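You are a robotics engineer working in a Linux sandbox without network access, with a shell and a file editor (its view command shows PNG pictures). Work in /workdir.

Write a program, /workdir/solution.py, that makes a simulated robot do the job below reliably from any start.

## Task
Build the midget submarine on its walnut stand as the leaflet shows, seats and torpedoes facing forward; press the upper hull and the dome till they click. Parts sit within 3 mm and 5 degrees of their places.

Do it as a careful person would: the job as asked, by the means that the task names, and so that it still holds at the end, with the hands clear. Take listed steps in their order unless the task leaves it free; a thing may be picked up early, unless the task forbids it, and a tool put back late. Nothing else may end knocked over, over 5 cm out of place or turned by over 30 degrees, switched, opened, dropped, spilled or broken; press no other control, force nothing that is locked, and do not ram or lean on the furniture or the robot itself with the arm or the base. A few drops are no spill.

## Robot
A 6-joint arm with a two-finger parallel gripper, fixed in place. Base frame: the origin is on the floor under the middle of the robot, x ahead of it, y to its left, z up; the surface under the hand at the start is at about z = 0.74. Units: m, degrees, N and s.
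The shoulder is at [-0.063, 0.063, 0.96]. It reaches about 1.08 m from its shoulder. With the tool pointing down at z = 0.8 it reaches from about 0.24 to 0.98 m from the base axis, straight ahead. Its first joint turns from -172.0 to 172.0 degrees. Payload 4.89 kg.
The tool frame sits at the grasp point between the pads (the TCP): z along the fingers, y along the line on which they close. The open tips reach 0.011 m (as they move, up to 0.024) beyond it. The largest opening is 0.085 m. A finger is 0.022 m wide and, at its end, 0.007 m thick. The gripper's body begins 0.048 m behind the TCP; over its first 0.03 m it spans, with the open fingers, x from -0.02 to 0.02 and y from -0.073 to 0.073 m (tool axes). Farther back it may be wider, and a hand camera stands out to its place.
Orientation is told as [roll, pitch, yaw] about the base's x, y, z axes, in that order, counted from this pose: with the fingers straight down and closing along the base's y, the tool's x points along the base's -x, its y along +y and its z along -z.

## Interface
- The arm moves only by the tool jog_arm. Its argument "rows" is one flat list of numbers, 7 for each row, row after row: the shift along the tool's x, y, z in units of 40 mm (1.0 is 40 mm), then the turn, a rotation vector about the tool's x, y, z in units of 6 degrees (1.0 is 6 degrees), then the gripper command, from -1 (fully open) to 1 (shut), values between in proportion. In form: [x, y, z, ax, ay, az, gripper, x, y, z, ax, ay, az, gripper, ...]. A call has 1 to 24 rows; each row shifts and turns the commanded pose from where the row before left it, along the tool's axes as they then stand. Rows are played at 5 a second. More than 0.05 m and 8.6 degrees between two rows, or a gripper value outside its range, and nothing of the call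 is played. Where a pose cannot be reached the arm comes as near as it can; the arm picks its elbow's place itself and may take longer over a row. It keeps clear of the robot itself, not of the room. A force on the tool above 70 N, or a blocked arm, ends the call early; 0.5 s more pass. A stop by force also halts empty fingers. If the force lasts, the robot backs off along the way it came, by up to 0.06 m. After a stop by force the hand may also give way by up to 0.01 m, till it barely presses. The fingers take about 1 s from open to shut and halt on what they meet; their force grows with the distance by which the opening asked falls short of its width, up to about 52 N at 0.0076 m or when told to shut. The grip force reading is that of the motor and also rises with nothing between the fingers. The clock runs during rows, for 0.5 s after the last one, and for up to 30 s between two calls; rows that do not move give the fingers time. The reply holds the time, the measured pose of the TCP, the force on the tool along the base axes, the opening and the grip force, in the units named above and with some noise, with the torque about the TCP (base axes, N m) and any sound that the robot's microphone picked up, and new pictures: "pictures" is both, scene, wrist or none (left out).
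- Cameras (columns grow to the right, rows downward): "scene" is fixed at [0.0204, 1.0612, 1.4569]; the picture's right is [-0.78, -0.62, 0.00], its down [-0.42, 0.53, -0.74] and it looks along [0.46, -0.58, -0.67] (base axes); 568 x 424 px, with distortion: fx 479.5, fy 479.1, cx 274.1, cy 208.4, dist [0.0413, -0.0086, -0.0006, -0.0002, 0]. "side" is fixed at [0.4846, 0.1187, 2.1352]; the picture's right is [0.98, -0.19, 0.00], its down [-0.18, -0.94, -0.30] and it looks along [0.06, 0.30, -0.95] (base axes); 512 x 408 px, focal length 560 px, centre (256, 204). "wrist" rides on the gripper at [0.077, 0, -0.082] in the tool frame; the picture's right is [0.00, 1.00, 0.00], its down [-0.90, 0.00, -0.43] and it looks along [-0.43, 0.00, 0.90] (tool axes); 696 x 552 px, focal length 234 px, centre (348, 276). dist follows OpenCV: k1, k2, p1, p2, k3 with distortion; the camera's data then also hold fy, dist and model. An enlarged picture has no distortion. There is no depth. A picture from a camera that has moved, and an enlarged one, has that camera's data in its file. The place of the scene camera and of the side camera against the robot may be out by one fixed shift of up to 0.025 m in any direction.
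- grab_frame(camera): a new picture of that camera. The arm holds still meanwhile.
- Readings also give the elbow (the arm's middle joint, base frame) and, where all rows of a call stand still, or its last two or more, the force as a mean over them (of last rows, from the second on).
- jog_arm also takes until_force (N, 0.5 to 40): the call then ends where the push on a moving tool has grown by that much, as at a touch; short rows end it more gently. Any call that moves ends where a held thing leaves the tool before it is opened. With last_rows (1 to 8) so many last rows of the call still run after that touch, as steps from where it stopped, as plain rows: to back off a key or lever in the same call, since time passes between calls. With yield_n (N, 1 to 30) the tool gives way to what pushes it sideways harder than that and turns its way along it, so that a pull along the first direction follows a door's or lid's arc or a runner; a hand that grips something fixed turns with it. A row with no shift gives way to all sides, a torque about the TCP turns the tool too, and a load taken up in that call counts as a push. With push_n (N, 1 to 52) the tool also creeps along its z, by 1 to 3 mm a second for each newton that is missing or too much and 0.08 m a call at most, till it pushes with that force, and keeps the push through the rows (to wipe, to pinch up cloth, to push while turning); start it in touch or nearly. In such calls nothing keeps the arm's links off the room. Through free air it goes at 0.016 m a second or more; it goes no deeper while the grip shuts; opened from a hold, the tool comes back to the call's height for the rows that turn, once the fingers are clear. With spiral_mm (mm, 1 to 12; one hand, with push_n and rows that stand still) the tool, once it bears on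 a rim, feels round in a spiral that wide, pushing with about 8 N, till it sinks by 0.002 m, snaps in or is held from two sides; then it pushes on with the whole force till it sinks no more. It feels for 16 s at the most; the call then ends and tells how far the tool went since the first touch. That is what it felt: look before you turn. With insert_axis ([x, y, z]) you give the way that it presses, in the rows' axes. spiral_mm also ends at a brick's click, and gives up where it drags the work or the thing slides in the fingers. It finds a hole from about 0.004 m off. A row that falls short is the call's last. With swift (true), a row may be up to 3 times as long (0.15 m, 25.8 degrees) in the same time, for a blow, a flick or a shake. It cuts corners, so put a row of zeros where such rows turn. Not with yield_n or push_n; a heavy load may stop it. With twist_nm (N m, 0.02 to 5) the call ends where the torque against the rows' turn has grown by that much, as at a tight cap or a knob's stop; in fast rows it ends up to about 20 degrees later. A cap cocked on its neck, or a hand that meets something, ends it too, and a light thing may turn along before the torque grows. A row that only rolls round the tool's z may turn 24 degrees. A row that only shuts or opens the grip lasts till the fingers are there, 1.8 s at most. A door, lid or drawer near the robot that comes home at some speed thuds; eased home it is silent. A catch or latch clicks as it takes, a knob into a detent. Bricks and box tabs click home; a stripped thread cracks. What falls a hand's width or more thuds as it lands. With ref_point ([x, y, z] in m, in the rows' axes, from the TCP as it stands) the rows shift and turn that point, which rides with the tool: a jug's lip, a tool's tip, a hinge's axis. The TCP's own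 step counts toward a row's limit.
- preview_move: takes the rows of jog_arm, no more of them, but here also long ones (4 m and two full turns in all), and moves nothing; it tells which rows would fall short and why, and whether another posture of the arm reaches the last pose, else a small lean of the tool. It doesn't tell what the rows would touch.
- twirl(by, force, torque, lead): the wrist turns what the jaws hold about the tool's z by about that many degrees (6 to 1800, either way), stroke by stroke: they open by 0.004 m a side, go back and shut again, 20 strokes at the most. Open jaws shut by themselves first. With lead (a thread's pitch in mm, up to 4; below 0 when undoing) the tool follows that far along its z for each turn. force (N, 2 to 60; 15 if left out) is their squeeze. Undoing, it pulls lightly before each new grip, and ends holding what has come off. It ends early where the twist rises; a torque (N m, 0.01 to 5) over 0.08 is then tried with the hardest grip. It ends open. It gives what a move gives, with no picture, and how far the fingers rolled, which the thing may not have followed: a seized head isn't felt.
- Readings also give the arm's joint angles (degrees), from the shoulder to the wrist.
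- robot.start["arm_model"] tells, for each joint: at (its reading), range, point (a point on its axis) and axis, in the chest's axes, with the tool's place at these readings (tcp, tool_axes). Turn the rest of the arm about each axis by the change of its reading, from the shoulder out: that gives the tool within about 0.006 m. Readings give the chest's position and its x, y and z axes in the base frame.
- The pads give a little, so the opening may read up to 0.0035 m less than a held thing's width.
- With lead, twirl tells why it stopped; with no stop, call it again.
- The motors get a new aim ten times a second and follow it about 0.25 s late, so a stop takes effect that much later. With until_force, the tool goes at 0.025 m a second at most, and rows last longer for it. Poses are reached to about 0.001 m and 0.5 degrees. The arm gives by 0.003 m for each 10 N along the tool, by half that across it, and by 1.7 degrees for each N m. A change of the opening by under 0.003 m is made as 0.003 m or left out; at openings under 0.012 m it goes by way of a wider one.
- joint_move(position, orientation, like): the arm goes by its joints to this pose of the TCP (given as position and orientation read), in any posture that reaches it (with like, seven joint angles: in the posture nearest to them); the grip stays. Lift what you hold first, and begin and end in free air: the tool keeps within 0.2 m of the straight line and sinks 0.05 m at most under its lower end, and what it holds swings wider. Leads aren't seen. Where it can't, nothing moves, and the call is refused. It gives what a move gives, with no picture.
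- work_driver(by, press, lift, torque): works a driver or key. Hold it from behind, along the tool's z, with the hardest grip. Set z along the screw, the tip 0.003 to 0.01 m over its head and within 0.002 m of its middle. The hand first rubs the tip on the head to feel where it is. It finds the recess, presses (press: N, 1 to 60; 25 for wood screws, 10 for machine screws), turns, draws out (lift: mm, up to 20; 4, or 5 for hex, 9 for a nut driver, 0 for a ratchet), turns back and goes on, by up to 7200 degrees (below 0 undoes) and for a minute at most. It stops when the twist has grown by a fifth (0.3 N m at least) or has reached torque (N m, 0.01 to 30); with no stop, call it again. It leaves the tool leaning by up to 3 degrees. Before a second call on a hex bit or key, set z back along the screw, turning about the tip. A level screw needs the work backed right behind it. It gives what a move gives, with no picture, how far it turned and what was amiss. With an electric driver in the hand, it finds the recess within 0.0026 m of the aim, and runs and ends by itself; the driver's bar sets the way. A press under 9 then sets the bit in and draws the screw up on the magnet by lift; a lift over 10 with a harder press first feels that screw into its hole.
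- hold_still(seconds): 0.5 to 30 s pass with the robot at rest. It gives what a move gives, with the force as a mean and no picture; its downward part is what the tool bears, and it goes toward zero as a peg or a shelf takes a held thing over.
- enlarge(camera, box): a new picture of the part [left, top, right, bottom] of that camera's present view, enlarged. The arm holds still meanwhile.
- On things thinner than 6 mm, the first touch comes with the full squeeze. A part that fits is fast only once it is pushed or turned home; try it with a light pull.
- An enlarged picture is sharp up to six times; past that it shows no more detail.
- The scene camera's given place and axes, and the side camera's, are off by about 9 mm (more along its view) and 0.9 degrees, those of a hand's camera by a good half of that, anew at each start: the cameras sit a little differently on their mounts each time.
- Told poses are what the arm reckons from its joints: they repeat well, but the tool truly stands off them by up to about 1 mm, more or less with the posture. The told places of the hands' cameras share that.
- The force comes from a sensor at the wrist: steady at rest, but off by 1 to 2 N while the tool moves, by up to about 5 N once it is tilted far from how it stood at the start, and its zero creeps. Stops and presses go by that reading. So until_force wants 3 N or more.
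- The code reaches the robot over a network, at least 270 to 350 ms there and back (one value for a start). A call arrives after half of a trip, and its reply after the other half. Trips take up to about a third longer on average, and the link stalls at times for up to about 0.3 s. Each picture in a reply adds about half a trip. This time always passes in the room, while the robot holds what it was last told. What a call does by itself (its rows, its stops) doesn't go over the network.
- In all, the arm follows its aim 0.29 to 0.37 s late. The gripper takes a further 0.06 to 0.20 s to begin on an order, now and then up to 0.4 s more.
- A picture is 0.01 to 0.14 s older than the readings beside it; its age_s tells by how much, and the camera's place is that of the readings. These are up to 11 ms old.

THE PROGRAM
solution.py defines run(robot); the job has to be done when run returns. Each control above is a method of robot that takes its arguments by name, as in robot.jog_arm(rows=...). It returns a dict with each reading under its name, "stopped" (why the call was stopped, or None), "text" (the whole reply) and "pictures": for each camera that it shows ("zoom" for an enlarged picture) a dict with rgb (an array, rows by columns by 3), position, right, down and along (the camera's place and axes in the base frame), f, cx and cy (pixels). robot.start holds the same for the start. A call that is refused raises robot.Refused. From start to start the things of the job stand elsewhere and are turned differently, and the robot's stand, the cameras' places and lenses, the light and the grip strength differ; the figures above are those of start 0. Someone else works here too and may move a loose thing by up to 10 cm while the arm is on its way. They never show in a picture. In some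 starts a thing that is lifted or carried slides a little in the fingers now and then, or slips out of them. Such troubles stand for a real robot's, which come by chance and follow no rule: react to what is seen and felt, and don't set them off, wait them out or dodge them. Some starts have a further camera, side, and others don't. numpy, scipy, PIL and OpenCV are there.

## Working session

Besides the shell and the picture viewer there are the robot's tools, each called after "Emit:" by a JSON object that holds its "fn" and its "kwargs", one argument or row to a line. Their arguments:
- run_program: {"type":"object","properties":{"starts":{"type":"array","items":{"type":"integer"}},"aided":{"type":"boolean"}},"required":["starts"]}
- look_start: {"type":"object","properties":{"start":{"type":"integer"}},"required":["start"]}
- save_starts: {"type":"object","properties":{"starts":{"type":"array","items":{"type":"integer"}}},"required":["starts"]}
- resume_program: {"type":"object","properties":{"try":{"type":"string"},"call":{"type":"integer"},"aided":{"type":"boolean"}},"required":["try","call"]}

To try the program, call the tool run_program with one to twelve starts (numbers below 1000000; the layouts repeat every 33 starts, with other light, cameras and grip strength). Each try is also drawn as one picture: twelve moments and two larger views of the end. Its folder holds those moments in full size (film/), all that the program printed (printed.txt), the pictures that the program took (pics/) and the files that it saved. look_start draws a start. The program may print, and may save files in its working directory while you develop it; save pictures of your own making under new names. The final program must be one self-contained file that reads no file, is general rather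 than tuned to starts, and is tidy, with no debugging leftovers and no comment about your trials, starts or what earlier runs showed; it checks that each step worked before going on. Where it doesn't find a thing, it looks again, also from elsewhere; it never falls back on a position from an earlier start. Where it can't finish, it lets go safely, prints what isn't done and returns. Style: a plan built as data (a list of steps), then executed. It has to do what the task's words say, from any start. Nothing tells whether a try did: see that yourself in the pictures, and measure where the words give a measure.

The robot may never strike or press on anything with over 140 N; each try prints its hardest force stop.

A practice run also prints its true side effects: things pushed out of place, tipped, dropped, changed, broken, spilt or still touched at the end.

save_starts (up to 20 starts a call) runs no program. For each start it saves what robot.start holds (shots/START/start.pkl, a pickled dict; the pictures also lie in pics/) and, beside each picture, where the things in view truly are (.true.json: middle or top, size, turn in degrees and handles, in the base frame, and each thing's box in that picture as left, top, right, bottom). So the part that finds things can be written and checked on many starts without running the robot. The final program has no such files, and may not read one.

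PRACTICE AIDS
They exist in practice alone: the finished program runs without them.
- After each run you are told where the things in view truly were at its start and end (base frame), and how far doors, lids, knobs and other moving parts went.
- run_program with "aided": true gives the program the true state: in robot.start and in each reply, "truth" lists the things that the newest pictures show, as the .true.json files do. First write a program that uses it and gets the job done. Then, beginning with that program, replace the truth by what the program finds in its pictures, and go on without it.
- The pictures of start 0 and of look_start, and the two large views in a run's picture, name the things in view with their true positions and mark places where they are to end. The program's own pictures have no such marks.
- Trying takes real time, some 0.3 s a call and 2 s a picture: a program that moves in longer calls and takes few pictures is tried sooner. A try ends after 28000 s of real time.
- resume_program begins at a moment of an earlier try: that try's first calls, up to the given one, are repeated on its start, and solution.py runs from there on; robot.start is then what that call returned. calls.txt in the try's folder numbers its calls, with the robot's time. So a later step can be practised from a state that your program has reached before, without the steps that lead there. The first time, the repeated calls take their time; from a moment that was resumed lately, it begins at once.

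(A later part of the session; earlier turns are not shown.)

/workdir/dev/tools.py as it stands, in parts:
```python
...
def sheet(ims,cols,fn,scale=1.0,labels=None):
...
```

```bash
cd /workdir; cat dev/lib.py dev/cal.py dev/tools.py solution.py
```

```text
import numpy as np, pickle, time, os, sys
from scipy.spatial.transform import Rotation as Rot
R0=np.diag([-1.,1,-1])
def rot(axis,deg):
    a=np.array({'x':[1,0,0],'y':[0,1,0],'z':[0,0,1]}[axis] if isinstance(axis,str) else axis,float)
    return Rot.from_rotvec(a/np.linalg.norm(a)*np.radians(deg)).as_matrix()
def R_of(o): return Rot.from_euler('xyz',o,degrees=True).as_matrix()@R0
def o_of(R): return Rot.from_matrix(R@R0).as_euler('xyz',degrees=True)
def uv(u,v,z): return np.array([(u+v)/2**.5,(v-u)/2**.5,z])
CAM=np.array([0.077,0,-0.082])
CAMR=np.array([[0,1,0],[-0.903,0,-0.4297],[-0.4297,0,0.903]])
def proj(p,X):
    X=np.asarray(X,float)-p['position']
    z=X@p['along']
    return np.stack([X@p['right']/z*p['f']+p['cx'],X@p['down']/z*p['f']+p['cy']],-1)
def ray(p,xy):
    xy=np.asarray(xy,float)
    return np.array(p['along'])+np.multiply.outer((xy[...,0]-p['cx'])/p['f'],p['right'])+np.multiply.outer((xy[...,1]-p['cy'])/p['f'],p['down'])
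def onz(p,xy,z):
    d=ray(p,xy); return np.array(p['position'])+d*((z-p['position'][2])/d[...,2])[...,None]
class Arm:
    def __init__(s,robot):
        s.r=robot; s.last=robot.start; s.p=np.array(s.last['position']); s.R=R_of(s.last['orientation']); s.g=-1; s.log=[]
    def upd(s,r):
        s.last=r; return r
    def go(s,p,R=None,g=None,step=0.045,**k):
        R=s.R if R is None else R; p=np.array(p,float)
        if g is not None: s.g=g
        rv=Rot.from_matrix(s.R.T@R).as_rotvec()
        n=max(1,int(np.ceil(max(np.linalg.norm(p-s.p)/step,np.degrees(np.linalg.norm(rv))/8))))
        rows=[];Rc=s.R
        for i in range(n):
            rows.append([*(Rc.T@(p-s.p)/n/0.04),*(np.degrees(rv)/n/6),s.g]); Rc=Rc@Rot.from_rotvec(rv/n).as_matrix()
        for i in range(0,n,24):
            r=s.upd(s.r.jog_arm(rows=[float(x) for x in np.ravel(rows[i:i+24])],**k))
            if r['stopped']: print('STOP',r['stopped']); break
        s.p,s.R=p,R
        if r['stopped'] or np.linalg.norm(p-r['position'])>.006 or Rot.from_matrix(R.T@R_of(r['orientation'])).magnitude()>.03:
            print('RESYNC',p.round(3),r['position']); s.p=np.array(r['position']); s.R=R_of(r['orientation'])
        return r
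    def cam(s):
        R=R_of(s.last['orientation']); A=CAMR@R.T
        return dict(position=np.array(s.last['position'])+R@CAM,right=A[0],down=A[1],along=A[2],f=234.1,cx=348,cy=276)
    def zoom(s,X,k=6,tag=None):
        c=proj(s.cam(),X); w,h=696/k,552/k
        l=int(np.clip(round(c[0]-w/2),0,696-w)); t=int(np.clip(round(c[1]-h/2),0,552-h))
        r=s.r.enlarge(camera='wrist',box=[l,t,l+int(w),t+int(h)])
        p=r['pictures']['zoom']; p['tag']=tag; p['tcp']=s.last['position']; p['ori']=s.last['orientation']; p['box']=[l,t,l+int(w),t+int(h)]
        s.log.append(p); return p
    def look(s,X,yaw,tilt,dist,off=0):
        """camera looks at X, heading yaw, line of sight tilt deg from straight down"""
        R=rot('z',yaw)@rot('y',-(tilt+off-25.45))@R0
        d=rot('z',yaw)@np.array([np.sin(np.radians(tilt)),0,-np.cos(np.radians(tilt))])
        return np.array(X)-d*dist-R@CAM,R
from tools import *
from scipy.optimize import least_squares
from scipy.ndimage import map_coordinates
W=rot('z',-45)   # work frame -> base
def campose(p,d=None,e=None):
    """camera->work (R,t mm); d = hand-eye delta (rotvec rad, t mm) in the camera frame"""
    R=W.T@np.array([p['right'],p['down'],p['along']]).T; U,_,V=np.linalg.svd(R); R=U@V
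    t=W.T@np.array(p['position'])*1000
    for x in (d,e):
        if x is not None: t=t+R@x[3:6]; R=R@Rot.from_rotvec(x[:3]).as_matrix()
    return R,t
def pj(p,Rt,X):
    Y=(X-Rt[1])@Rt[0]
    return Y[...,:2]/Y[...,2:]*p['f']+[p['cx']-.5,p['cy']-.5]
def gridpts(nu=40,nv=18):
    P=[];D=[];I=[]
    for i in range(-19,20):
        for s in np.arange(-165,166,10.): P.append([i*20,s,0]);D.append([0,1,0]);I.append(i+19)
    for j in range(-8,9):
        for s in np.arange(-385,386,10.): P.append([s,j*20,0]);D.append([1,0,0]);I.append(39+j+8)
    return np.array(P,float),np.array(D,float),np.array(I)
GP,GD,GI=gridpts()
def matw(m,P):
    return P@rot('z',m[3]).T+m[:3]
def ridges(p,Rt,m,rng):
    X=matw(m,GP); q=pj(p,Rt,X); Y=(X-Rt[1])@Rt[0]
    ok=(Y[:,2]>30)&(Y[:,2]<420)&(q[:,0]>15)&(q[:,0]<680)&(q[:,1]>15)&(q[:,1]<536)
    idx=np.nonzero(ok)[0]
    if len(idx)==0: return idx,np.zeros((0,2))
    if 'gray' not in p:
        p['gray']=cv2.GaussianBlur(np.log(p['rgb'].astype('f4').mean(2)+8),(0,0),.7)
        c=cv2.blur(p['rgb'].astype('f4'),(5,5)); p['green']=((c[...,1]-c[...,0])/(c.sum(2)+20)>0.04).astype('f4')
    N=np.cross(GD[idx],[0,0,1]); s=np.arange(-rng-2,rng+2.01,.1); a=np.arange(-3,3.1,.5)
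    S=GP[idx][:,None,None]+N[:,None,None]*s[None,:,None,None]+GD[idx][:,None,None]*a[None,None,:,None]
    Q=pj(p,Rt,matw(m,S)).astype('f4').reshape(len(idx),-1,2)
    V=cv2.remap(p['gray'],Q[...,0],Q[...,1],cv2.INTER_LINEAR).reshape(len(idx),len(s),-1).mean(2)
    G=cv2.remap(p['green'],Q[...,0],Q[...,1],cv2.INTER_LINEAR).mean(1)
    from scipy.ndimage import gaussian_filter1d as g1
    V=g1(V,3,axis=1); r=V[:,20:-20]-np.maximum(V[:,5:-35],V[:,35:-5]); r2=V[:,20:-20]-(V[:,5:-35]+V[:,35:-5])/2
    k=np.clip(r2.argmax(1),1,r.shape[1]-2); n=np.arange(len(k))
    sub=(r2[n,k-1]-r2[n,k+1])/(2*(r2[n,k-1]-2*r2[n,k]+r2[n,k+1])-1e-9)
    off=s[20:-20][k]+np.clip(sub,-1,1)*.1
    good=(r[n,k]>0.03)&(G>.95)
    return idx[good],pj(p,Rt,matw(m,GP[idx]+N*off[:,None]))[good]
def resid(p,Rt,m,idx,q,lines=None):
    d=np.c_[(q-[p['cx']-.5,p['cy']-.5])/p['f'],np.ones(len(q))]@Rt[0].T
    X=Rt[1]+d*((m[2]-Rt[1][2])/d[:,2:]); X=(X-m[:3])@rot('z',m[3])
    r=((X-GP[idx])*np.abs(np.cross(GD[idx],[0,0,1]))).sum(1)
    return r if lines is None else r-lines[GI[idx]]
def calib(L,m,d=np.zeros(6),rngs=(9,6,3,1.5),lines=None,verbose=True):
    x=np.r_[d,m]
    for rng in rngs:
        M=[ridges(p,campose(p,x[:6]),x[6:],rng) for p in L]
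        f=lambda x:np.concatenate([resid(p,campose(p,x[:6]),x[6:],*a,lines) for p,a in zip(L,M)])
        o=least_squares(f,x,loss='cauchy',f_scale=rng/6,x_scale=[.005]*3+[1]*6+[.1]); x=o.x
        if verbose: print(rng,np.round(np.degrees(x[:3]),3),np.round(x[3:],2),len(o.fun),np.median(np.abs(o.fun)).round(3))
    return x[:6],x[6:],M
LINES=np.array([0.,0.18,0.23,0.28,0.31,0.,-0.48,-0.45,-0.35,0.18,-0.17,-0.07,-0.12,-0.05,-0.01,-0.05,-0.03,-0.01,0.,0.04,0.06,0.1,0.17,0.25,0.25,-0.42,-0.35,-0.29,-0.23,0.17,-0.17,-0.05,-0.15,-0.12,-0.05,-0.01,0.04,0.07,0.,0.06,0.06,0.03,-0.18,0.01,0.02,0.03,0.06,-0.14,0.05,0.04,0.04,0.07,-0.13,0.05,0.05,0.07])
D9=np.r_[np.radians([-0.585,-0.203,-0.012]),-4.79,-5.24,-1.85]; M9=np.array([60.5,776.58,750.75,-0.01])
def views(L,d,m):
    V=[]
    for p in L:
        R,t=campose(p,d); a=ridges(p,(R,t),m,1.5)
        o=least_squares(lambda e:np.r_[resid(p,(R,t+e),m,*a,LINES),e*.5],np.zeros(3),loss='cauchy',f_scale=.15)
        Rm=rot('z',m[3])
        V.append(dict(rgb=p['rgb'],R=Rm.T@R,t=Rm.T@(t+o.x-m[:3]),f=p['f'],c=np.array([p['cx']-.5,p['cy']-.5]),tag=p['tag']))
    return V
import sys; sys.path.insert(0,'/workdir/dev')
from lib import *
import cv2
def sheet(ims,cols,fn,scale=1.0,labels=None):
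    ims=[cv2.resize(np.ascontiguousarray(i),None,fx=scale,fy=scale,interpolation=cv2.INTER_AREA if scale<1 else cv2.INTER_CUBIC) for i in ims]
    h=max(i.shape[0] for i in ims); w=max(i.shape[1] for i in ims)
    rows=(len(ims)+cols-1)//cols
    out=np.zeros((rows*h,cols*w,3),'u1')
    for k,i in enumerate(ims):
        if i.ndim==2: i=np.dstack([i]*3)
        i=i.copy()
        cv2.putText(i,str(labels[k] if labels else k),(3,16),0,.55,(255,255,0),1)
        out[k//cols*h:k//cols*h+i.shape[0],k%cols*w:k%cols*w+i.shape[1]]=i
    cv2.imwrite(fn,out[...,::-1])
T9=dict(motor=(-255.5,-15.6,14),battery=(-181.5,-20.6,12),seat=(-186.5,56.4,14),engine=(-235.5,75.4,14),bulk=(-254.5,150.4,16),
 torpa=(-175,150,15),torpb=(-50,150,15),pa=(-42,45,25),slot=(15,-15,15),pb=(88,45,25),mast=(190.5,91.4,22),dome=(208,53,10),peri=(289.5,75.4,35),
 tower=(355.5,-22.6,19),fin=(264.5,-37.6,17),casing=(186.5,-39.6,6),plate=(150,-57,10),prop=(75.5,-45.6,14),
 up4=(310,-130,15),up3=(230,-130,20),up2=(150,-130,20),up1=(70,-130,15),lo4=(-60,-111,25),lo3=(-140,-111,25),lo2=(-220,-111,25),lo1=(-315,-111,25))
def virt(v,X,span,n=400,h=None,gain=True):
    """virtual upright camera centred on X, span mm wide"""
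    h=h or n
    z=np.array(X,float)-v['t']; d=np.linalg.norm(z); z/=d
    x=np.cross(z,[0,0,1]) if abs(z[2])<.97 else np.cross(z,[0,1,0]); x/=np.linalg.norm(x); y=np.cross(z,x)
    R=np.array([x,y,z]).T; f=n*d/span; c=np.array([n/2-.5,h/2-.5])
    K=lambda f,c:np.array([[f,0,c[0]],[0,f,c[1]],[0,0,1]])
    H=K(v['f'],v['c'])@v['R'].T@R@np.linalg.inv(K(f,c))
    im=cv2.warpPerspective(v['rgb'],H,(n,h),flags=cv2.INTER_CUBIC|cv2.WARP_INVERSE_MAP)
    if gain: im=(255*(im/255.)**.7).astype('u1')
    return dict(rgb=im,R=R,t=v['t'],f=f,c=c)
def vp(v,X):
    Y=(np.asarray(X,float)-v['t'])@v['R']; return Y[...,:2]/Y[...,2:]*v['f']+v['c']
import sys; sys.path.insert(0,'/workdir/dev')
from lib import *
import lib
lib.CAM[:]=lib.CAM+CAMR.T@np.array([-4.79,-5.24,-1.85])/1000
def M(u,v,z): return uv((u+60.5)/1e3,(v+776.6)/1e3,0.7507+z/1e3)
def run(robot):
    a=Arm(robot)
    a.go([*a.p[:2],1.0])
    def view(n,X,yaw,tilt,d,k,off=10):
        X=M(*X); a.go(*a.look(X,yaw,tilt,d,off=off if tilt else 25.45)); a.go(a.p); a.zoom(X,k,n)
    for u in (-320,-230,-140,-60): view('lotop',(u,-111,33),45,0,.16,4.5)
    for u in (70,150,230,310): view('uptop',(u,-130,25),45,0,.16,4.5)
    for n,X in [('platetop',(150,-57,20)),('towertop',(355,-22,30)),('peritop',(318,77,10)),('chock',(280,140,0)),('pb',(70,50,40)),('slot',(-2,-15,20)),('pa',(-48,50,40)),
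        ('torptop',(-60,150,15)),('torptop',(-160,150,15)),('bulktop',(-254,150,20))]: view(n,X,45,0,.16,4.5)
    view('stand',(0,40,20),45,0,.25,2.4)
    view('stand',(0,40,20),45,45,.25,2.4)
    for n,X in [('torp',(-160,150,15)),('torp',(-60,150,15)),('pa',(-48,50,30)),('pb',(70,50,30)),('peri',(318,77,30))]: view(n,X,45,65,.2,4.5)
    view('x',(310,-130,15),45,60,.3,4.5)
    for u in (310,230,150,70): view('upside',(u,-130,15),45,82,.24,6,0)
    for u in (-60,-140,-230,-320): view('loside',(u,-111,20),45,84,.24,6,0)
    view('x',(-140,-111,20),45,60,.25,6)
    view('loend',(-130,-111,20),110,68,.25,4.5)
    view('loend',(-130,-111,20),135,70,.25,4.5)
    # gripper
    a.go(M(-200,0,200),rot('z',45)@R0)
    sc=robot.start['pictures']['scene']
    for yaw,pit,g in [(-45,0,-1),(-45,0,.4),(-45,0,1),(45,0,1),(45,0,-1),(0,0,-1),(45,-45,-1),(45,-45,.4),(135,45,.4)]:
        a.go(M(-200,0,200),rot('z',yaw)@rot('y',pit)@R0,g); a.go(a.p); a.go(a.p); a.go(a.p)
        for dz,w in((0,120),(-.06,220)):
            c=proj(sc,a.p+a.R@[0,0,dz-.02]); r=robot.enlarge(camera='scene',box=[int(c[0]-w/2),int(c[1]-w*.375),int(c[0]+w/2),int(c[1]+w*.375)])
            p=r['pictures']['zoom']; p.update(tag='grip',tcp=a.last['position'],ori=a.last['orientation'],open=a.last['opening']); a.log.append(p)
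        print(g,a.last['opening'],a.last['finger_force'])
        p=a.zoom(a.p+a.R@[0,0,.01],2.4,'fingers'); p['open']=a.last['opening']
    for b in ([0,0,568,424],):
        p=robot.enlarge(camera='scene',box=b)['pictures']['zoom']; p['tag']='scene'; a.log.append(p)
    pickle.dump(a.log,open('log.pkl','wb'))
```

```bash
cd /workdir; cat dev/m1.py dev/m2.py dev/m3.py dev/fitdims.py
```

```text
from fitdims import *
V=pickle.load(open('/workdir/dev/views9.pkl','rb'))
def battery(a=13.5,b=12.4,h=23,H=25,px=6.4,py=7.5,r=1.5):
    return [(box(a,b,(0,h)),'red')]+[(rod(Z,(h,H),r,(i*px,j*py,0),10),'steel') for i in(-1.5,-.5,.5,1.5) for j in(-1,0,1)]
def motor(a=11.5,b=12.4,h=12,r=10,cz=18.5,l=11,b0=5,b1=7.2,br=10.3):
    return [(box(a,b,(0,h)),'blue'),(rod(X,l,r,(0,0,cz)),'blue'),(rod(X,(b0,b1),br,(0,0,cz)),'steel'),(rod(X,(-b1,-b0),br,(0,0,cz)),'steel')]
def engine(a=17.5,b=12.4,h=21,ha=16,hb=6,hh=26,H=28,px=5.2,r=1.8,pw=.7,py=11,pz=25,pz2=23.5):
    return [(box(a,b,(0,h)),'green'),(box(ha,hb,(h-2,hh),1.),'green')]+[(rod(Z,(hh,H),r,(i*px,0,0),10),'steel') for i in np.arange(-2.5,3)]+[
      (prism(X,mirrored([(0,0)])[:0]+[(s*hb,pz),(s*py,pz2),(s*py,h),(s*(py-1.2),h),(s*hb,pz-1.2)],(i*px-pw,i*px+pw)),'brass') for i in np.arange(-2.5,3) for s in(1,-1)]
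def seat(a=10.5,b=12.4,h=15,c0=-7,c1=9.5,cb=10.5,ch=19.5,b0=-10.3,b1=-6,H=29,bb=10.5):
    return [(box(a,b,(0,h)),'black'),(box((c0,c1),cb,(h-.3,ch),1.4),'orange'),(box((b0,b1),bb,(h-.3,H),1.4),'orange')]
def bulk(t=2,t2=2,r=19.5,cz=11.7,b=12.4,l=1):
    return [(rod(X,t,r,(0,0,cz),12)[:0].tolist()+lathe(X,[(-t,r),(t,r)],(0,0,cz),10,(0,180)).tolist(),'cream'),(np.r_[box(t2,b,(1.5,cz)),box(t2-l,b-l,(0,0))],'cream')]
def mast(r0=2.7,h0=12,r1=5,h1=35.5,r2=8,h2=40,r3=4,H=44):
    return [(lathe(Z,[(0,r0-.5),(1,r0),(h0,r0)]),'black'),(rod(Z,(h0,h1),r1),'black'),(lathe(Z,[(h1,r2),(h2,r2),(H,r3)]),'black')]
def dome(r=11.3,h=9,r1=10.8,a=14,ra=9.6,b=18,rb=6.8,H=21,rc=2):
    return [(rod(Z,(0,h),r,sides=32),'black'),(lathe(Z,[(h,r1),(a,ra),(b,rb),(H,rc)],sides=32),'sky')]
def fin(a=14,b=6.4,h=10,t=2.2,H=34,tx=-3,f0=-14,f1=14):
    return [(box(a,b,(0,h)),'grey'),(prism(Y,[(f0,h),(f1,h),(tx,H),(f0,H)],t),'grey')]
def prop(r=14.7,ri=12.7,a=6,h0=-6,h1=6,hr=4,hi=2.5):
    return [(rod(X,a,r,sides=32),'brass',[rod(X,a+.02,ri,sides=32)]),(rod(X,(h0,h1),hr,sides=16),'brass',[rod(X,(h0-.02,h1+.02),hi,sides=16)])]
def peri(h0=12,r1=5.3,h1=34,r2=2.5,h2=61,r3=3.6,H=70,r4=4.2):
    return [(rod(Z,(0,h0),2.7),'silver'),(lathe(Z,[(h0,r1),(h1,r1),(h1+1.5,r4)]),'silver'),(rod(Z,(h1,h2),r2),'silver'),(lathe(Z,[(h2,r3),(H-1.5,r3),(H,r3-1)]),'silver')]
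def tower(h=32,x0=-41,y0=3,x1=-28,y1=12,x2=-9,y2=15,x3=25,x4=37,y4=10,x5=42,y5=3,hx=28,hr=3.3,br=7,bh=36.5,H=38,br2=5.8):
    return [(prism(Z,mirrored([(x0,y0),(x1,y1),(x2,y2),(x3,y2),(x4,y4),(x5,y5)]),(0,h)),'grey',[rod(Z,(h-13,h+.02),hr,(s*hx,0,0),16) for s in(1,-1)]),(lathe(Z,[(h,br),(bh,br),(H,br2)]),'slate')]
def casing(a=31,b=9,h=12,x1=10,y2=2,cx=-14,r=3.8,H=13):
    return [(prism(Z,mirrored([(-a,b),(x1,b),(a,y2)]),(0,h)),'slate'),(rod(Z,(h,H),r,(cx,0,0),16),'brass')]
def plate(a=36,t=2,h=20):
    return [(box(a,t,(0,h)),'brass')]
from tools import T9
if __name__=='__main__':
  ims=[]
  for fn,yaw,sp in [(battery,189,50),(motor,-89,50),(engine,191,55),(seat,157,50),(bulk,0,55),(mast,0,55),(dome,0,35),(fin,89,50),(prop,86,45),(peri,0,80),(tower,-96,95),(casing,-2,75),(plate,0,90)]:
    n=fn.__name__; c=np.array(T9[n],float)
    if n=='plate': c[1]=-60
    vs=[v for v in V if v['tag'] in (n,n+'top') or (v['tag']=='top' and np.linalg.norm(v['t'][:2]-c[:2])<85)]
    T=shift(c[0],c[1],14.5 if n=='prop' else 0)@turn(Z,yaw)
    sh,T,vs=fit(fn,vs,T,free=(3,4) if n in('mast','dome','peri') else (2,3,4,5) if n=='prop' else (1,2,3,4) if n=='bulk' else (2,3,4),rngs=(3,2,2,1.5,1,.7,.5,.4,.4),dimfrom=2,spacing=.6)
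    ims+=[overlay(sh,T,v,c,sp,300) for v in (vs[0],vs[2])]
  sheet(ims,6,'/tmp/a.png')
from fitdims import *
from tools import T9
V=pickle.load(open('/workdir/dev/views9.pkl','rb'))
def motor(a=11.6,b=12.6,h=13.4,r=10.5,cz=18.5,l=10.6,b0=4.9,b1=7.1,br=10.9,l2=9,r2=9.3):
    return [(box(a,b,(0,h)),'blue'),(lathe(X,[(-l,r2),(-l2,r),(l2,r),(l,r2)],(0,0,cz)),'blue'),(rod(X,(b0,b1),br,(0,0,cz)),'steel'),(rod(X,(-b1,-b0),br,(0,0,cz)),'steel')]
def plate(a=35.8,t=1.6,h=20):
    return [(box(a,t,(0,h)),'brass')]
def lower(R=24,t1=-106,r1=19.4,t0=-87,n0=110,n1=130,q1=22,n2=148,q2=17,n3=160,q3=9,q4=2.5,rt=5,p0=-82.6,p1=108,w=13,dp=12,k0=-60,k1=81,kw=7.5,kh=34,pa=-99.5,pb=125,pr=3,ph=7,
  d0=-57,d1=-18.4,d2=-10.9,d3=15,d4=40,d5=47.7,d6=78.6,dt=1.5,dl=.8,a0=-40,a1=58.5,aw=3,az0=-30,az1=-26,y0=35.5,y1=38.5,y2=56.5,y3=59.5,pz=-14,sl=-181,sr=2,sz=-2,N=165,TL=-165,sy=17):
    prof=[(TL,rt),(t1,r1),(t0,R),(n0,R),(n1,q1),(n2,q2),(n3,q3),(N,q4)]
    S=[(lathe(X,prof,sides=12,arc=(180,360)),'slate',[box((p0,p1),w,(-dp,.02))]),(box((k0,k1),kw,(-kh,-20)),'slate'),(rod(X,(sl,TL+1),sr,(0,0,sz),12),'silver')]
    S+=[(lathe(Z,[(0,pr),(ph-1.5,pr),(ph,pr-1)],(p,0,0),12),'slate') for p in(pa,pb)]
    S+=[(tapered((d-dt,d+dt),w,(-dp,0),(dl,0,1.2)),'cream') for d in(d0,d1,d2,d3,d4,d5,d6)]
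    for a in(a0,a1):
        S+=[(box((a-aw,a+aw),y3,(az0,az1)),'slate'),(box((a-aw,a+aw),sy,(az1,-14)),'slate')]
        S+=[(tapered((a-aw,a+aw),y,(az1,pz),(.8,.8,1.5)),'slate') for y in((y0,y1),(y2,y3),(-y1,-y0),(-y3,-y2))]
    return S
def upper(R=24,t1=-106,r1=19.4,t0=-86,n0=110,n1=130,q1=22,n2=148,q2=17,n3=160,q3=9,q4=2.5,rt=5,N=165,TL=-165,g0=-81,g1=106,ra=-13,rb=43,rw=1.5,RR=24.4,d0=-70,d1=121,dw=9,dh=27,f0=-151,f1=-120,fw=5.5,fh=18,
  k0=-8,k1=31.5,kw=5.3,kh=34,c0=74,c1=104,cw=4,ch=33.5,e0=-143,e1=-126,ew=3,eh=25,sw=11.5):
    h=lambda p:lathe(X,p,sides=12,arc=(0,180))
    S=[(h([(TL,rt),(t1,r1),(t0,R),(g0,R)]),'grey'),(h([(g1,R),(n0,R),(n1,q1),(n2,q2),(n3,q3),(N,q4)]),'grey'),(h([(g0,R-.3),(g1,R-.3)]),'glass')]
    S+=[(h([(r-rw,RR),(r+rw,RR)]),'grey') for r in(ra,rb)]
    S+=[(box((d0,d1),dw,(20,dh)),'grey'),(box((f0,f1),fw,(3,fh)),'grey'),(prism(X,mirrored([(0,0)])[:0]+[(-sw,21.3),(sw,21.3),(-6,23.4),(6,23.4),(0,24.1)],(g0,g1)),'grey')]
    S+=[(tapered(x,w,z,(1,1,1.3)),'slate') for x,w,z in(((k0,k1),kw,(dh,kh)),((c0,c1),cw,(dh,ch)),((e0,e1),ew,(fh,eh)))]
    return S
def stand(x0=-130,x1=130,y0=-23,y1=87,h=12,a0=-67,a1=-41,b0=60,b1=86,pw=12,ph=44,pf=36,iw=8.2,ai=-61.3,bi=80.3,cy=40.3,sx=41,sy=-12.7,sw=6,sh=20,hx=36.8,hw=2.6,sc=0):
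    return [(box((x0,x1),(y0,y1),(0,h),2),'walnut'),(box((a0,a1),(cy-pw,cy+pw),(h,ph)),'brass',[box((ai,a1+.02),(cy-iw,cy+iw),(pf,ph+.02))]),(box((b0,b1),(cy-pw,cy+pw),(h,ph)),'brass',[box((b0-.02,bi),(cy-iw,cy+iw),(pf,ph+.02))]),
      (box((sc-sx,sc+sx),(sy-sw,sy+sw),(h,sh)),'walnut',[box((sc-hx,sc+hx),(sy-hw,sy+hw),(h,sh+.02))])]
def torp(R=8.5,x0=-101,x1=-94,rr=8.7,t0=-50,t1=-65,r1=7,r2=2.5,n0=66,n1=80,q1=8.1,n2=90,q2=6.3,n3=97,q3=3.8,N=101,q4=1):
    return [(lathe(X,[(x1,r2),(t1,r1),(t0,R),(n0,R)]),'grey'),(lathe(X,[(n0,R),(n1,q1),(n2,q2),(n3,q3),(N,q4)]),'red'),(rod(X,(x0,x1),rr),'grey')]
def rests(bx=-255.3,by=150.2,b0=2.9,b1=9,bw=11,bh=7,px=148.5,py=-65,pl=20,p0=2.4,p1=8.5,ph=7,ex=289.7,ey=75.3,ea=9.5,eh=13,er=3.5,e2=344.7,tx0=-152,tx1=-63,ty=150.2,tw=4,t0=9.3,t1=15,th=13,tb=6.5,cx=279,cy0=119,cy1=151,cl=7.5,cw=3,ch=4):
    S=[(tapered((bx+s*(b0+b1)/2-(b1-b0)/2,bx+s*(b0+b1)/2+(b1-b0)/2),(by-bw,by+bw),(0,bh),(1.2,1.2,1.5)),'wood') for s in(1,-1)]
    S+=[(tapered((px-pl,px+pl),(py+s*(p0+p1)/2-(p1-p0)/2,py+s*(p0+p1)/2+(p1-p0)/2),(0,ph),(1.2,1.2,1.5)),'wood') for s in(1,-1)]
    S+=[(box((e-ea,e+ea),(ey-ea,ey+ea),(0,eh)),'wood',[rod(Z,(0,eh+.02),er,(e,ey,0),16)]) for e in(ex,e2)]
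    for t in(tx0,tx1):
        S+=[(tapered((t-tw,t+tw),(ty+s*(t0+t1)/2-(t1-t0)/2,ty+s*(t0+t1)/2+(t1-t0)/2),(0,th),(1.2,1.2,1.5)),'wood') for s in(1,-1)]+[(box((t-tw,t+tw),(ty-t0,ty+t0),(0,tb)),'wood')]
    S+=[(tapered((cx-cl,cx+cl),(c-cw,c+cw),(0,ch),(1.2,1.2,1.5)),'wood') for c in(cy0,cy1)]
    return S
ims=[]
def go(fn,tags,T,show,free=(2,3,4),rngs=(3,2,2,1.5,1,.7,.5,.4,.4),**k):
    vs=[v for v in V if v['tag'].startswith(tags)]
    sh,T,vs=fit(fn,vs,T,free=free,rngs=rngs,spacing=1.2,**k)
    for i,c,sp in show: ims.append(overlay(sh,T,V[i],c,sp,450,300))
    return sh,T
go(motor,('motor',),shift(-255.3,-15.8,0)@turn(Z,-88.6),[],rngs=(1,.7,.5,.4))
pl=go(plate,('plate',),shift(148.5,-65,0),[(15,(148,-65,10),70)],rngs=(1.5,1,.7,.5,.4))
go(lower,('lo',),shift(-185.6,-111.8,34),[(76,(-220,-111,25),130),(133,(-130,-111,20),130),(129,(-140,-111,20),110),(128,(-60,-111,20),110),(131,(-320,-111,20),110)],free=(0,2,4))
go(upper,('up',),shift(189.5,-129.7,0),[(70,(70,-130,15),120),(68,(230,-130,15),120),(67,(310,-130,15),120)],free=(2,4))
go(stand,('stand','pa','pb','slot'),shift(0,0,0),[(117,(0,40,20),290),(57,(0,-15,20),110),(41,(-54,40,35),60)],free=())
tp=go(torp,('torp',),shift(-112.5,150.2,15),[(118,(-160,150,15),120),(119,(-60,150,15),120)],free=(2,4,5))
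go(rests,('plate','bulk','torp','peri','chock','top','casing'),shift(0,0,0),[(122,(318,77,10),100),(153,(279,135,0),100)],free=(),others=[pl,tp])
sheet(ims,4,'/tmp/a.png')
from fitdims import *
from tools import T9
V=pickle.load(open('/workdir/dev/views9.pkl','rb'))
def motor(a=11.6,b=12.6,h=13.4,r=10.5,cz=18.5,l=10.6,b0=4.9,b1=7.1,br=10.9,l2=9,r2=9.3):
    return [(box(a,b,(0,h)),'blue'),(lathe(X,[(-l,r2),(-l2,r),(l2,r),(l,r2)],(0,0,cz)),'blue'),(rod(X,(b0,b1),br,(0,0,cz)),'steel'),(rod(X,(-b1,-b0),br,(0,0,cz)),'steel')]
def plate(a=35.8,t=1.6,h=20):
    return [(box(a,t,(0,h)),'brass')]
def lower(R=24,t1=-106,r1=19.4,t0=-87,n0=110,n1=130,q1=22,n2=148,q2=17,n3=160,q3=9,q4=2.5,rt=5,p0=-82.6,p1=108,w=13,dp=12,k0=-60,k1=81,kw=7.5,kh=34,pa=-99.5,pb=125,pr=3,ph=7,
  d0=-57,d1=-18.4,d2=-10.9,d3=15,d4=40,d5=47.7,d6=78.6,dt=1.5,dl=.8,a0=-40,a1=58.5,aw=3,az0=-30,az1=-26,y0=35.5,y1=38.5,y2=56.5,y3=59.5,pz=-14,sl=-181,sr=2,sz=-2,N=165,TL=-165,sy=17):
    prof=[(TL,rt),(t1,r1),(t0,R),(n0,R),(n1,q1),(n2,q2),(n3,q3),(N,q4)]
    S=[(lathe(X,prof,sides=12,arc=(180,360)),'slate',[box((p0,p1),w,(-dp,.02))]),(box((k0,k1),kw,(-kh,-20)),'slate'),(rod(X,(sl,TL+1),sr,(0,0,sz),12),'silver')]
    S+=[(lathe(Z,[(0,pr),(ph-1.5,pr),(ph,pr-1)],(p,0,0),12),'slate') for p in(pa,pb)]
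    S+=[(tapered((d-dt,d+dt),w,(-dp,0),(dl,0,1.2)),'cream') for d in(d0,d1,d2,d3,d4,d5,d6)]
    for a in(a0,a1):
        S+=[(box((a-aw,a+aw),y3,(az0,az1)),'slate'),(box((a-aw,a+aw),sy,(az1,-14)),'slate')]
        S+=[(tapered((a-aw,a+aw),y,(az1,pz),(.8,.8,1.5)),'slate') for y in((y0,y1),(y2,y3),(-y1,-y0),(-y3,-y2))]
    return S
def upper(R=24,t1=-106,r1=19.4,t0=-86,n0=110,n1=130,q1=22,n2=148,q2=17,n3=160,q3=9,q4=2.5,rt=5,N=165,TL=-165,g0=-81,g1=106,ra=-13,rb=43,rw=1.5,RR=24.4,d0=-70,d1=121,dw=9,dh=27,f0=-151,f1=-120,fw=5.5,fh=18,
  k0=-8,k1=31.5,kw=5.3,kh=34,c0=74,c1=104,cw=4,ch=33.5,e0=-143,e1=-126,ew=3,eh=25,sw=11.5):
    h=lambda p:lathe(X,p,sides=12,arc=(0,180))
    S=[(h([(TL,rt),(t1,r1),(t0,R),(g0,R)]),'grey'),(h([(g1,R),(n0,R),(n1,q1),(n2,q2),(n3,q3),(N,q4)]),'grey'),(h([(g0,R-.3),(g1,R-.3)]),'glass')]
    S+=[(h([(r-rw,RR),(r+rw,RR)]),'grey') for r in(ra,rb)]
    S+=[(box((d0,d1),dw,(20,dh)),'grey'),(box((f0,f1),fw,(3,fh)),'grey'),(prism(X,mirrored([(0,0)])[:0]+[(-sw,21.3),(sw,21.3),(-6,23.4),(6,23.4),(0,24.1)],(g0,g1)),'grey')]
    S+=[(tapered(x,w,z,(1,1,1.3)),'slate') for x,w,z in(((k0,k1),kw,(dh,kh)),((c0,c1),cw,(dh,ch)),((e0,e1),ew,(fh,eh)))]
    return S
def stand(x0=-130,x1=130,y0=-23,y1=87,h=12,a0=-67,a1=-41,b0=60,b1=86,pw=12,ph=44,pf=36,iw=8.2,ai=-61.3,bi=80.3,cy=40.3,sx=41,sy=-12.7,sw=6,sh=20,hx=36.8,hw=2.6,sc=0):
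    return [(box((x0,x1),(y0,y1),(0,h),2),'walnut'),(box((a0,a1),(cy-pw,cy+pw),(h,ph)),'brass',[box((ai,a1+.02),(cy-iw,cy+iw),(pf,ph+.02))]),(box((b0,b1),(cy-pw,cy+pw),(h,ph)),'brass',[box((b0-.02,bi),(cy-iw,cy+iw),(pf,ph+.02))]),
      (box((sc-sx,sc+sx),(sy-sw,sy+sw),(h,sh)),'walnut',[box((sc-hx,sc+hx),(sy-hw,sy+hw),(h,sh+.02))])]
def torp(R=8.5,x0=-101,x1=-94,rr=8.7,t0=-50,t1=-65,r1=7,r2=2.5,n0=66,n1=80,q1=8.1,n2=90,q2=6.3,n3=97,q3=3.8,N=101,q4=1):
    return [(lathe(X,[(x1,r2),(t1,r1),(t0,R),(n0,R)]),'grey'),(lathe(X,[(n0,R),(n1,q1),(n2,q2),(n3,q3),(N,q4)]),'red'),(rod(X,(x0,x1),rr),'grey')]
def rests(bx=-255.3,by=150.2,b0=2.9,b1=9,bw=11,bh=7,px=148.5,py=-65,pl=20,p0=2.4,p1=8.5,ph=7,ex=289.7,ey=75.3,ea=9.5,eh=13,er=3.5,e2=344.7,tx0=-152,tx1=-63,ty=150.2,tw=4,t0=9.3,t1=15,th=13,tb=6.5,cx=279,cy0=119,cy1=151,cl=7.5,cw=3,ch=4):
    S=[(tapered((bx+s*(b0+b1)/2-(b1-b0)/2,bx+s*(b0+b1)/2+(b1-b0)/2),(by-bw,by+bw),(0,bh),(1.2,1.2,1.5)),'wood') for s in(1,-1)]
    S+=[(tapered((px-pl,px+pl),(py+s*(p0+p1)/2-(p1-p0)/2,py+s*(p0+p1)/2+(p1-p0)/2),(0,ph),(1.2,1.2,1.5)),'wood') for s in(1,-1)]
    S+=[(box((e-ea,e+ea),(ey-ea,ey+ea),(0,eh)),'wood',[rod(Z,(0,eh+.02),er,(e,ey,0),16)]) for e in(ex,e2)]
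    for t in(tx0,tx1):
        S+=[(tapered((t-tw,t+tw),(ty+s*(t0+t1)/2-(t1-t0)/2,ty+s*(t0+t1)/2+(t1-t0)/2),(0,th),(1.2,1.2,1.5)),'wood') for s in(1,-1)]+[(box((t-tw,t+tw),(ty-t0,ty+t0),(0,tb)),'wood')]
    S+=[(tapered((cx-cl,cx+cl),(c-cw,c+cw),(0,ch),(1.2,1.2,1.5)),'wood') for c in(cy0,cy1)]
    return S
ims=[]
def go(fn,tags,T,show,free=(2,3,4),rngs=(3,2,2,1.5,1,.7,.5,.4,.4),**k):
    vs=[v for v in V if v['tag'].startswith(tags)]
    sh,T,vs=fit(fn,vs,T,free=free,rngs=rngs,spacing=1.2,**k)
    for i,c,sp in show: ims.append(overlay(sh,T,V[i],c,sp,450,300))
    return sh,T

import functools
def stand(x0=-125.3,x1=124.7,y0=-22,y1=86,h=16,a0=-66.2,a1=-40.5,b0=59.8,b1=85.6,pw=11.9,ph=45.8,pf=38,iw=7.9,ai=-60.6,bi=80.1,cy=40.24,sx=40,sy=-11.8,sw=6,sh=22,hx=35.8,hw=2.4,sc=-.3,bv=2):
    return [(box((x0,x1),(y0,y1),(0,h),bv),'walnut'),(box((a0,a1),(cy-pw,cy+pw),(h,ph)),'brass',[box((ai,a1+.02),(cy-iw,cy+iw),(pf,ph+.02))]),(box((b0,b1),(cy-pw,cy+pw),(h,ph)),'brass',[box((b0-.02,bi),(cy-iw,cy+iw),(pf,ph+.02))]),
      (box((sc-sx,sc+sx),(sy-sw,sy+sw),(h,sh)),'walnut',[box((sc-hx,sc+hx),(sy-hw,sy+hw),(h,sh+.02))])]
def plate(a=35.3,t=1.8,h=22):
    return [(box(a,t,(0,h)),'brass')]
go(stand,('stand','pa','pb','slot'),shift(0,0,0),[(90,(20,-12,20),80),(57,(0,-15,20),110),(111,(0,-12,20),100),(41,(-54,40,35),60),(6,(-54,40,35),60),(120,(-54,40,35),60)],free=(),rngs=(1.5,1.5,1,.7,.5,.4,.4))
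go(plate,('plate','casing'),shift(149.7,-64.8,0),[(15,(148,-65,10),70),(65,(148,-65,10),90),(106,(148,-65,10),90)],rngs=(1.5,1.5,1,.7,.5,.4))
sheet(ims,3,'/tmp/a.png')
import sys; sys.path.insert(0,'/workdir/dev')
from tools import sheet,virt,vp,rot
import pickle,inspect
names='red blue green grey dark black orange cream brass silver sky walnut wood glass steel white slate pad mat table'.split()
PAINT_INDEX={n:i for i,n in enumerate(names)}
exec(open('/workdir/src/00_head.py').read()); exec(open('/workdir/src/10_geom.py').read())
np.set_printoptions(suppress=True,linewidth=170)
def flat(spec):
    return np.concatenate([np.asarray(b,float) for s in spec for b in [s[0]]+list(s[2] if len(s)>2 else [])])
def index(sh):
    A=[];B=[];o=0
    for s in sh.solids:
        for b in [s]+s.holes: A.append(b.edges[:,0]+o);B.append(b.edges[:,1]+o);o+=len(b.points)
    return np.concatenate(A),np.concatenate(B)
def profile(v,P,N,T,rng,off):
    if 'feat' not in v: v['feat']=cv2.GaussianBlur(np.sqrt(v['rgb'].astype('f4')+4),(0,0),.8)
    px=np.median(np.linalg.norm(P-v['t'],axis=1))/v['f']; st=max(px*.5,rng/30); w=max(2,int(round(max(px*1.5,rng/8)/st)))
    n=int(rng/st)+w; s=np.arange(-n,n+1)*st
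    S=P[:,None,None]+N[:,None,None]*s[None,:,None,None]+T[:,None,None]*np.array([-.4,0,.4])[None,None,:,None]
    Q=vp(dict(v,t=v['t']+off),S).astype('f4').reshape(len(P),-1,2)
    ok=((Q>1)&(Q<[694,550])).all((1,2))
    F=cv2.remap(v['feat'],Q[...,0],Q[...,1],cv2.INTER_LINEAR).reshape(len(P),len(s),3,3).mean(2)
    C=np.cumsum(np.pad(F,((0,0),(1,0),(0,0))),1); m=(C[:,w:]-C[:,:-w])/w
    G=m[:,w+1:]-m[:,:-w-1]; G=G-.6*G.mean(2,keepdims=True); G=np.linalg.norm(G,axis=2); s=s[w:-w]
    pk=np.zeros_like(G); pk[:,1:-1]=np.where((G[:,1:-1]>=G[:,:-2])&(G[:,1:-1]>G[:,2:]),G[:,1:-1],0)
    k=np.clip((pk/(pk+1)*np.exp(-.5*(s/rng*1.5)**2)).argmax(1),1,len(s)-2); i=np.arange(len(k))
    sub=np.clip((G[i,k-1]-G[i,k+1])/(2*(G[i,k-1]-2*G[i,k]+G[i,k+1])-1e-9),-1,1)
    g=pk[i,k]; return s[k]+sub*st,np.where(ok&(g>.15),g**2/(g**2+.25),0)
def fit(fn,V,T,free=(2,3,4),others=(),rngs=(2,1.5,1,.7,.5,.4),spacing=1.,sig=1.5,quiet=False,dimfrom=1):
    P0={k:p.default for k,p in inspect.signature(fn).parameters.items()}; keys=list(P0); x0=np.array([P0[k] for k in keys],float); x=x0.copy()
    off=np.zeros((len(V),3)); build=lambda x:fn(**dict(zip(keys,x)))
    for it,rng in enumerate(rngs):
        sh=Shape([Solid(*s) for s in build(x)]); A,B=index(sh); f0=flat(build(x))
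        dP=np.array([(flat(build(x+.01*e))-f0)/.01 for e in np.eye(len(x))]).reshape(len(x),*f0.shape)
        J=[];r=[];w=[];E=[]
        for j,v in enumerate(V):
            eye=v['t']+off[j]; o=sh.outline(carry(inverse(T),eye),spacing); P=carry(T,o.points); N=o.across@T[:3,:3].T
            s,ww=profile(v,P,N,o.along@T[:3,:3].T,rng,off[j])
            for osh,oT in others:
                e=carry(inverse(oT),eye); d=carry(inverse(oT),P)-e; ww=ww*(osh.cast(e,unit(d))[0]>np.linalg.norm(d,axis=1)-.5)
            D=dP[:,A[o.line]]*(1-o.share)[:,None]+dP[:,B[o.line]]*o.share[:,None]
            Jo=np.zeros((len(P),3*len(V))); Jo[:,3*j:3*j+3]=-N
            J.append(np.c_[np.cross(P-T[:3,3],N),N,(D*o.across).sum(2).T,Jo]); r.append(s); w.append(ww); E.append(P)
        J=np.vstack(J);r=np.hstack(r);w=np.hstack(w); d=np.zeros(J.shape[1])
        pr=np.r_[[1e-6 if i in free else 1e9 for i in range(6)],np.full(len(x),(.2/sig)**2 if it>=dimfrom else 1e9),np.full(3*len(V),6.)]
        b0=np.r_[np.zeros(6),x0-x,-off.ravel()]
        for _ in range(8):
            ww=w/(1+((r-J@d)/(rng*.3))**2)**2; H=(J*ww[:,None]).T@J+np.diag(pr); d=np.linalg.solve(H,(J*ww[:,None]).T@r+pr*b0)
        T=shift(d[3:6])@about(T[:3,3],frame(spin(d[:3])))@T; x=x+d[6:6+len(x)]; off+=d[6+len(x):].reshape(-1,3)
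    sd=np.sqrt(np.diag(np.linalg.inv(H)))[6:6+len(x)]*.2
    if not quiet: print(fn.__name__,'t',T[:3,3].round(2),'rpy',Rotation.from_matrix(T[:3,:3]).as_euler('xyz',degrees=True).round(2),'med',np.median(np.abs(r-J@d)[w>.3]).round(3),'\n   ',', '.join('%s=%.2f%s'%(k,a,'?' if s>.15 else '') for k,a,s in zip(keys,x,sd)))
    return Shape([Solid(*s) for s in build(x)]),T,[dict(v,t=v['t']+o) for v,o in zip(V,off)]
def overlay(sh,T,v,X,span_,n=320,h=None):
    u=virt(v,X,span_,n,h); o=sh.outline(carry(inverse(T),v['t']),span_/n*5); im=u['rgb']
    for q in vp(u,carry(T,o.points)):
        if 0<=q[0]<im.shape[1]-.5 and 0<=q[1]<im.shape[0]-.5: im[int(round(q[1])),int(round(q[0]))]=(255,0,255)
    return im
```

View /workdir/start0/pics/000_scene.png

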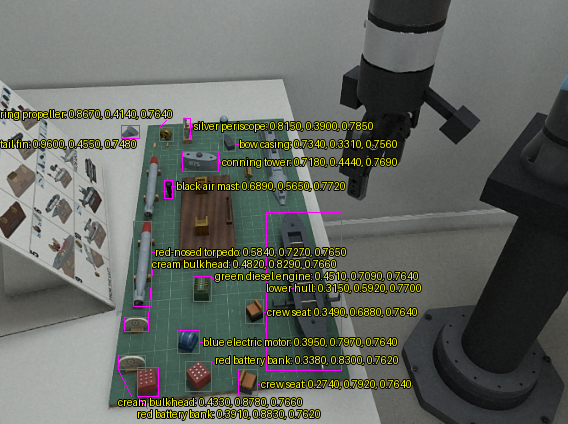

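View /workdir/start0/pics/000_wrist.png

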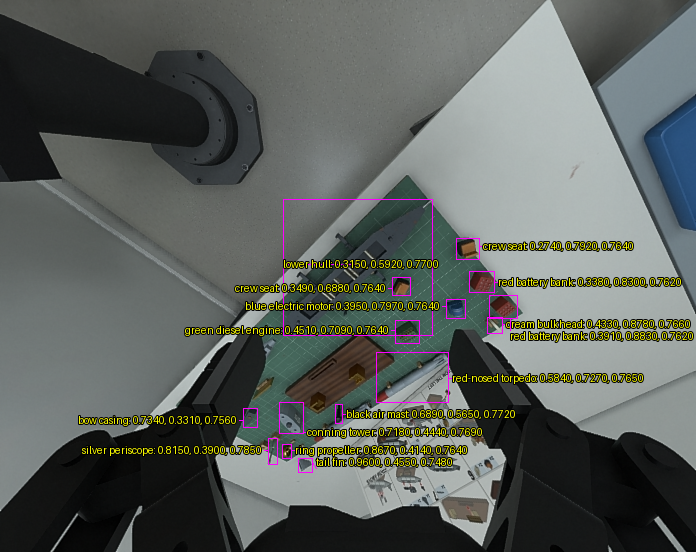

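```bash
cd /workdir; cat runs/007_start9/printed.txt | tail -15; cat > /tmp/g.py <<'E'
import sys; sys.path.insert(0,'/workdir/dev')
from tools import *
L=pickle.load(open('/workdir/runs/007_start9/log.pkl','rb'))
G=[p for p in L if p['tag']=='grip']
F=[p for p in L if p['tag']=='fingers']
print(len(G),len(F),[p['open'] for p in F])
gam=lambda im:(255*(im/255.)**.5).astype('u1')
sheet([gam(G[i]['rgb']) for i in (0,1,2,3,6,7,8,9,13)],3,'/tmp/a.png',0.8)
sheet([gam(F[i]['rgb']) for i in (0,1,2)],3,'/tmp/b.png',0.7)
E
python /tmp/g.py
```

```text
joint angles: [39.9, 79.1, 0.0, 2.6, 82.4, 89.7, -4.9]
elbow: [0.376, 0.2731, 1.0401]
out of reach, approached as far as the arm can: row 1 (row 1: joint 3 at its end (1 is at the shoulder); short by 0.031 m and 0.0 degrees)
joints allow a turn about the tool's z of: [180.0, -170.0]
chest position: [0.0001, -0.0, 0.9598]
chest axes: [[1.0, 0.0, 0.0], [0.0, 1.0, 0.0], [0.0, 0.0, 1.0]]
-1 0.0851 0.1
0.4 0.0259 0.0
1 0.0 33.1
1 0.0 33.7
-1 0.0851 0.0
-1 0.0851 0.0
-1 0.0848 0.0
0.4 0.0253 0.0
0.4 0.0253 0.0
18 9 [0.0851, 0.0259, 0.0, 0.0, 0.0851, 0.0851, 0.0848, 0.0253, 0.0253]
```

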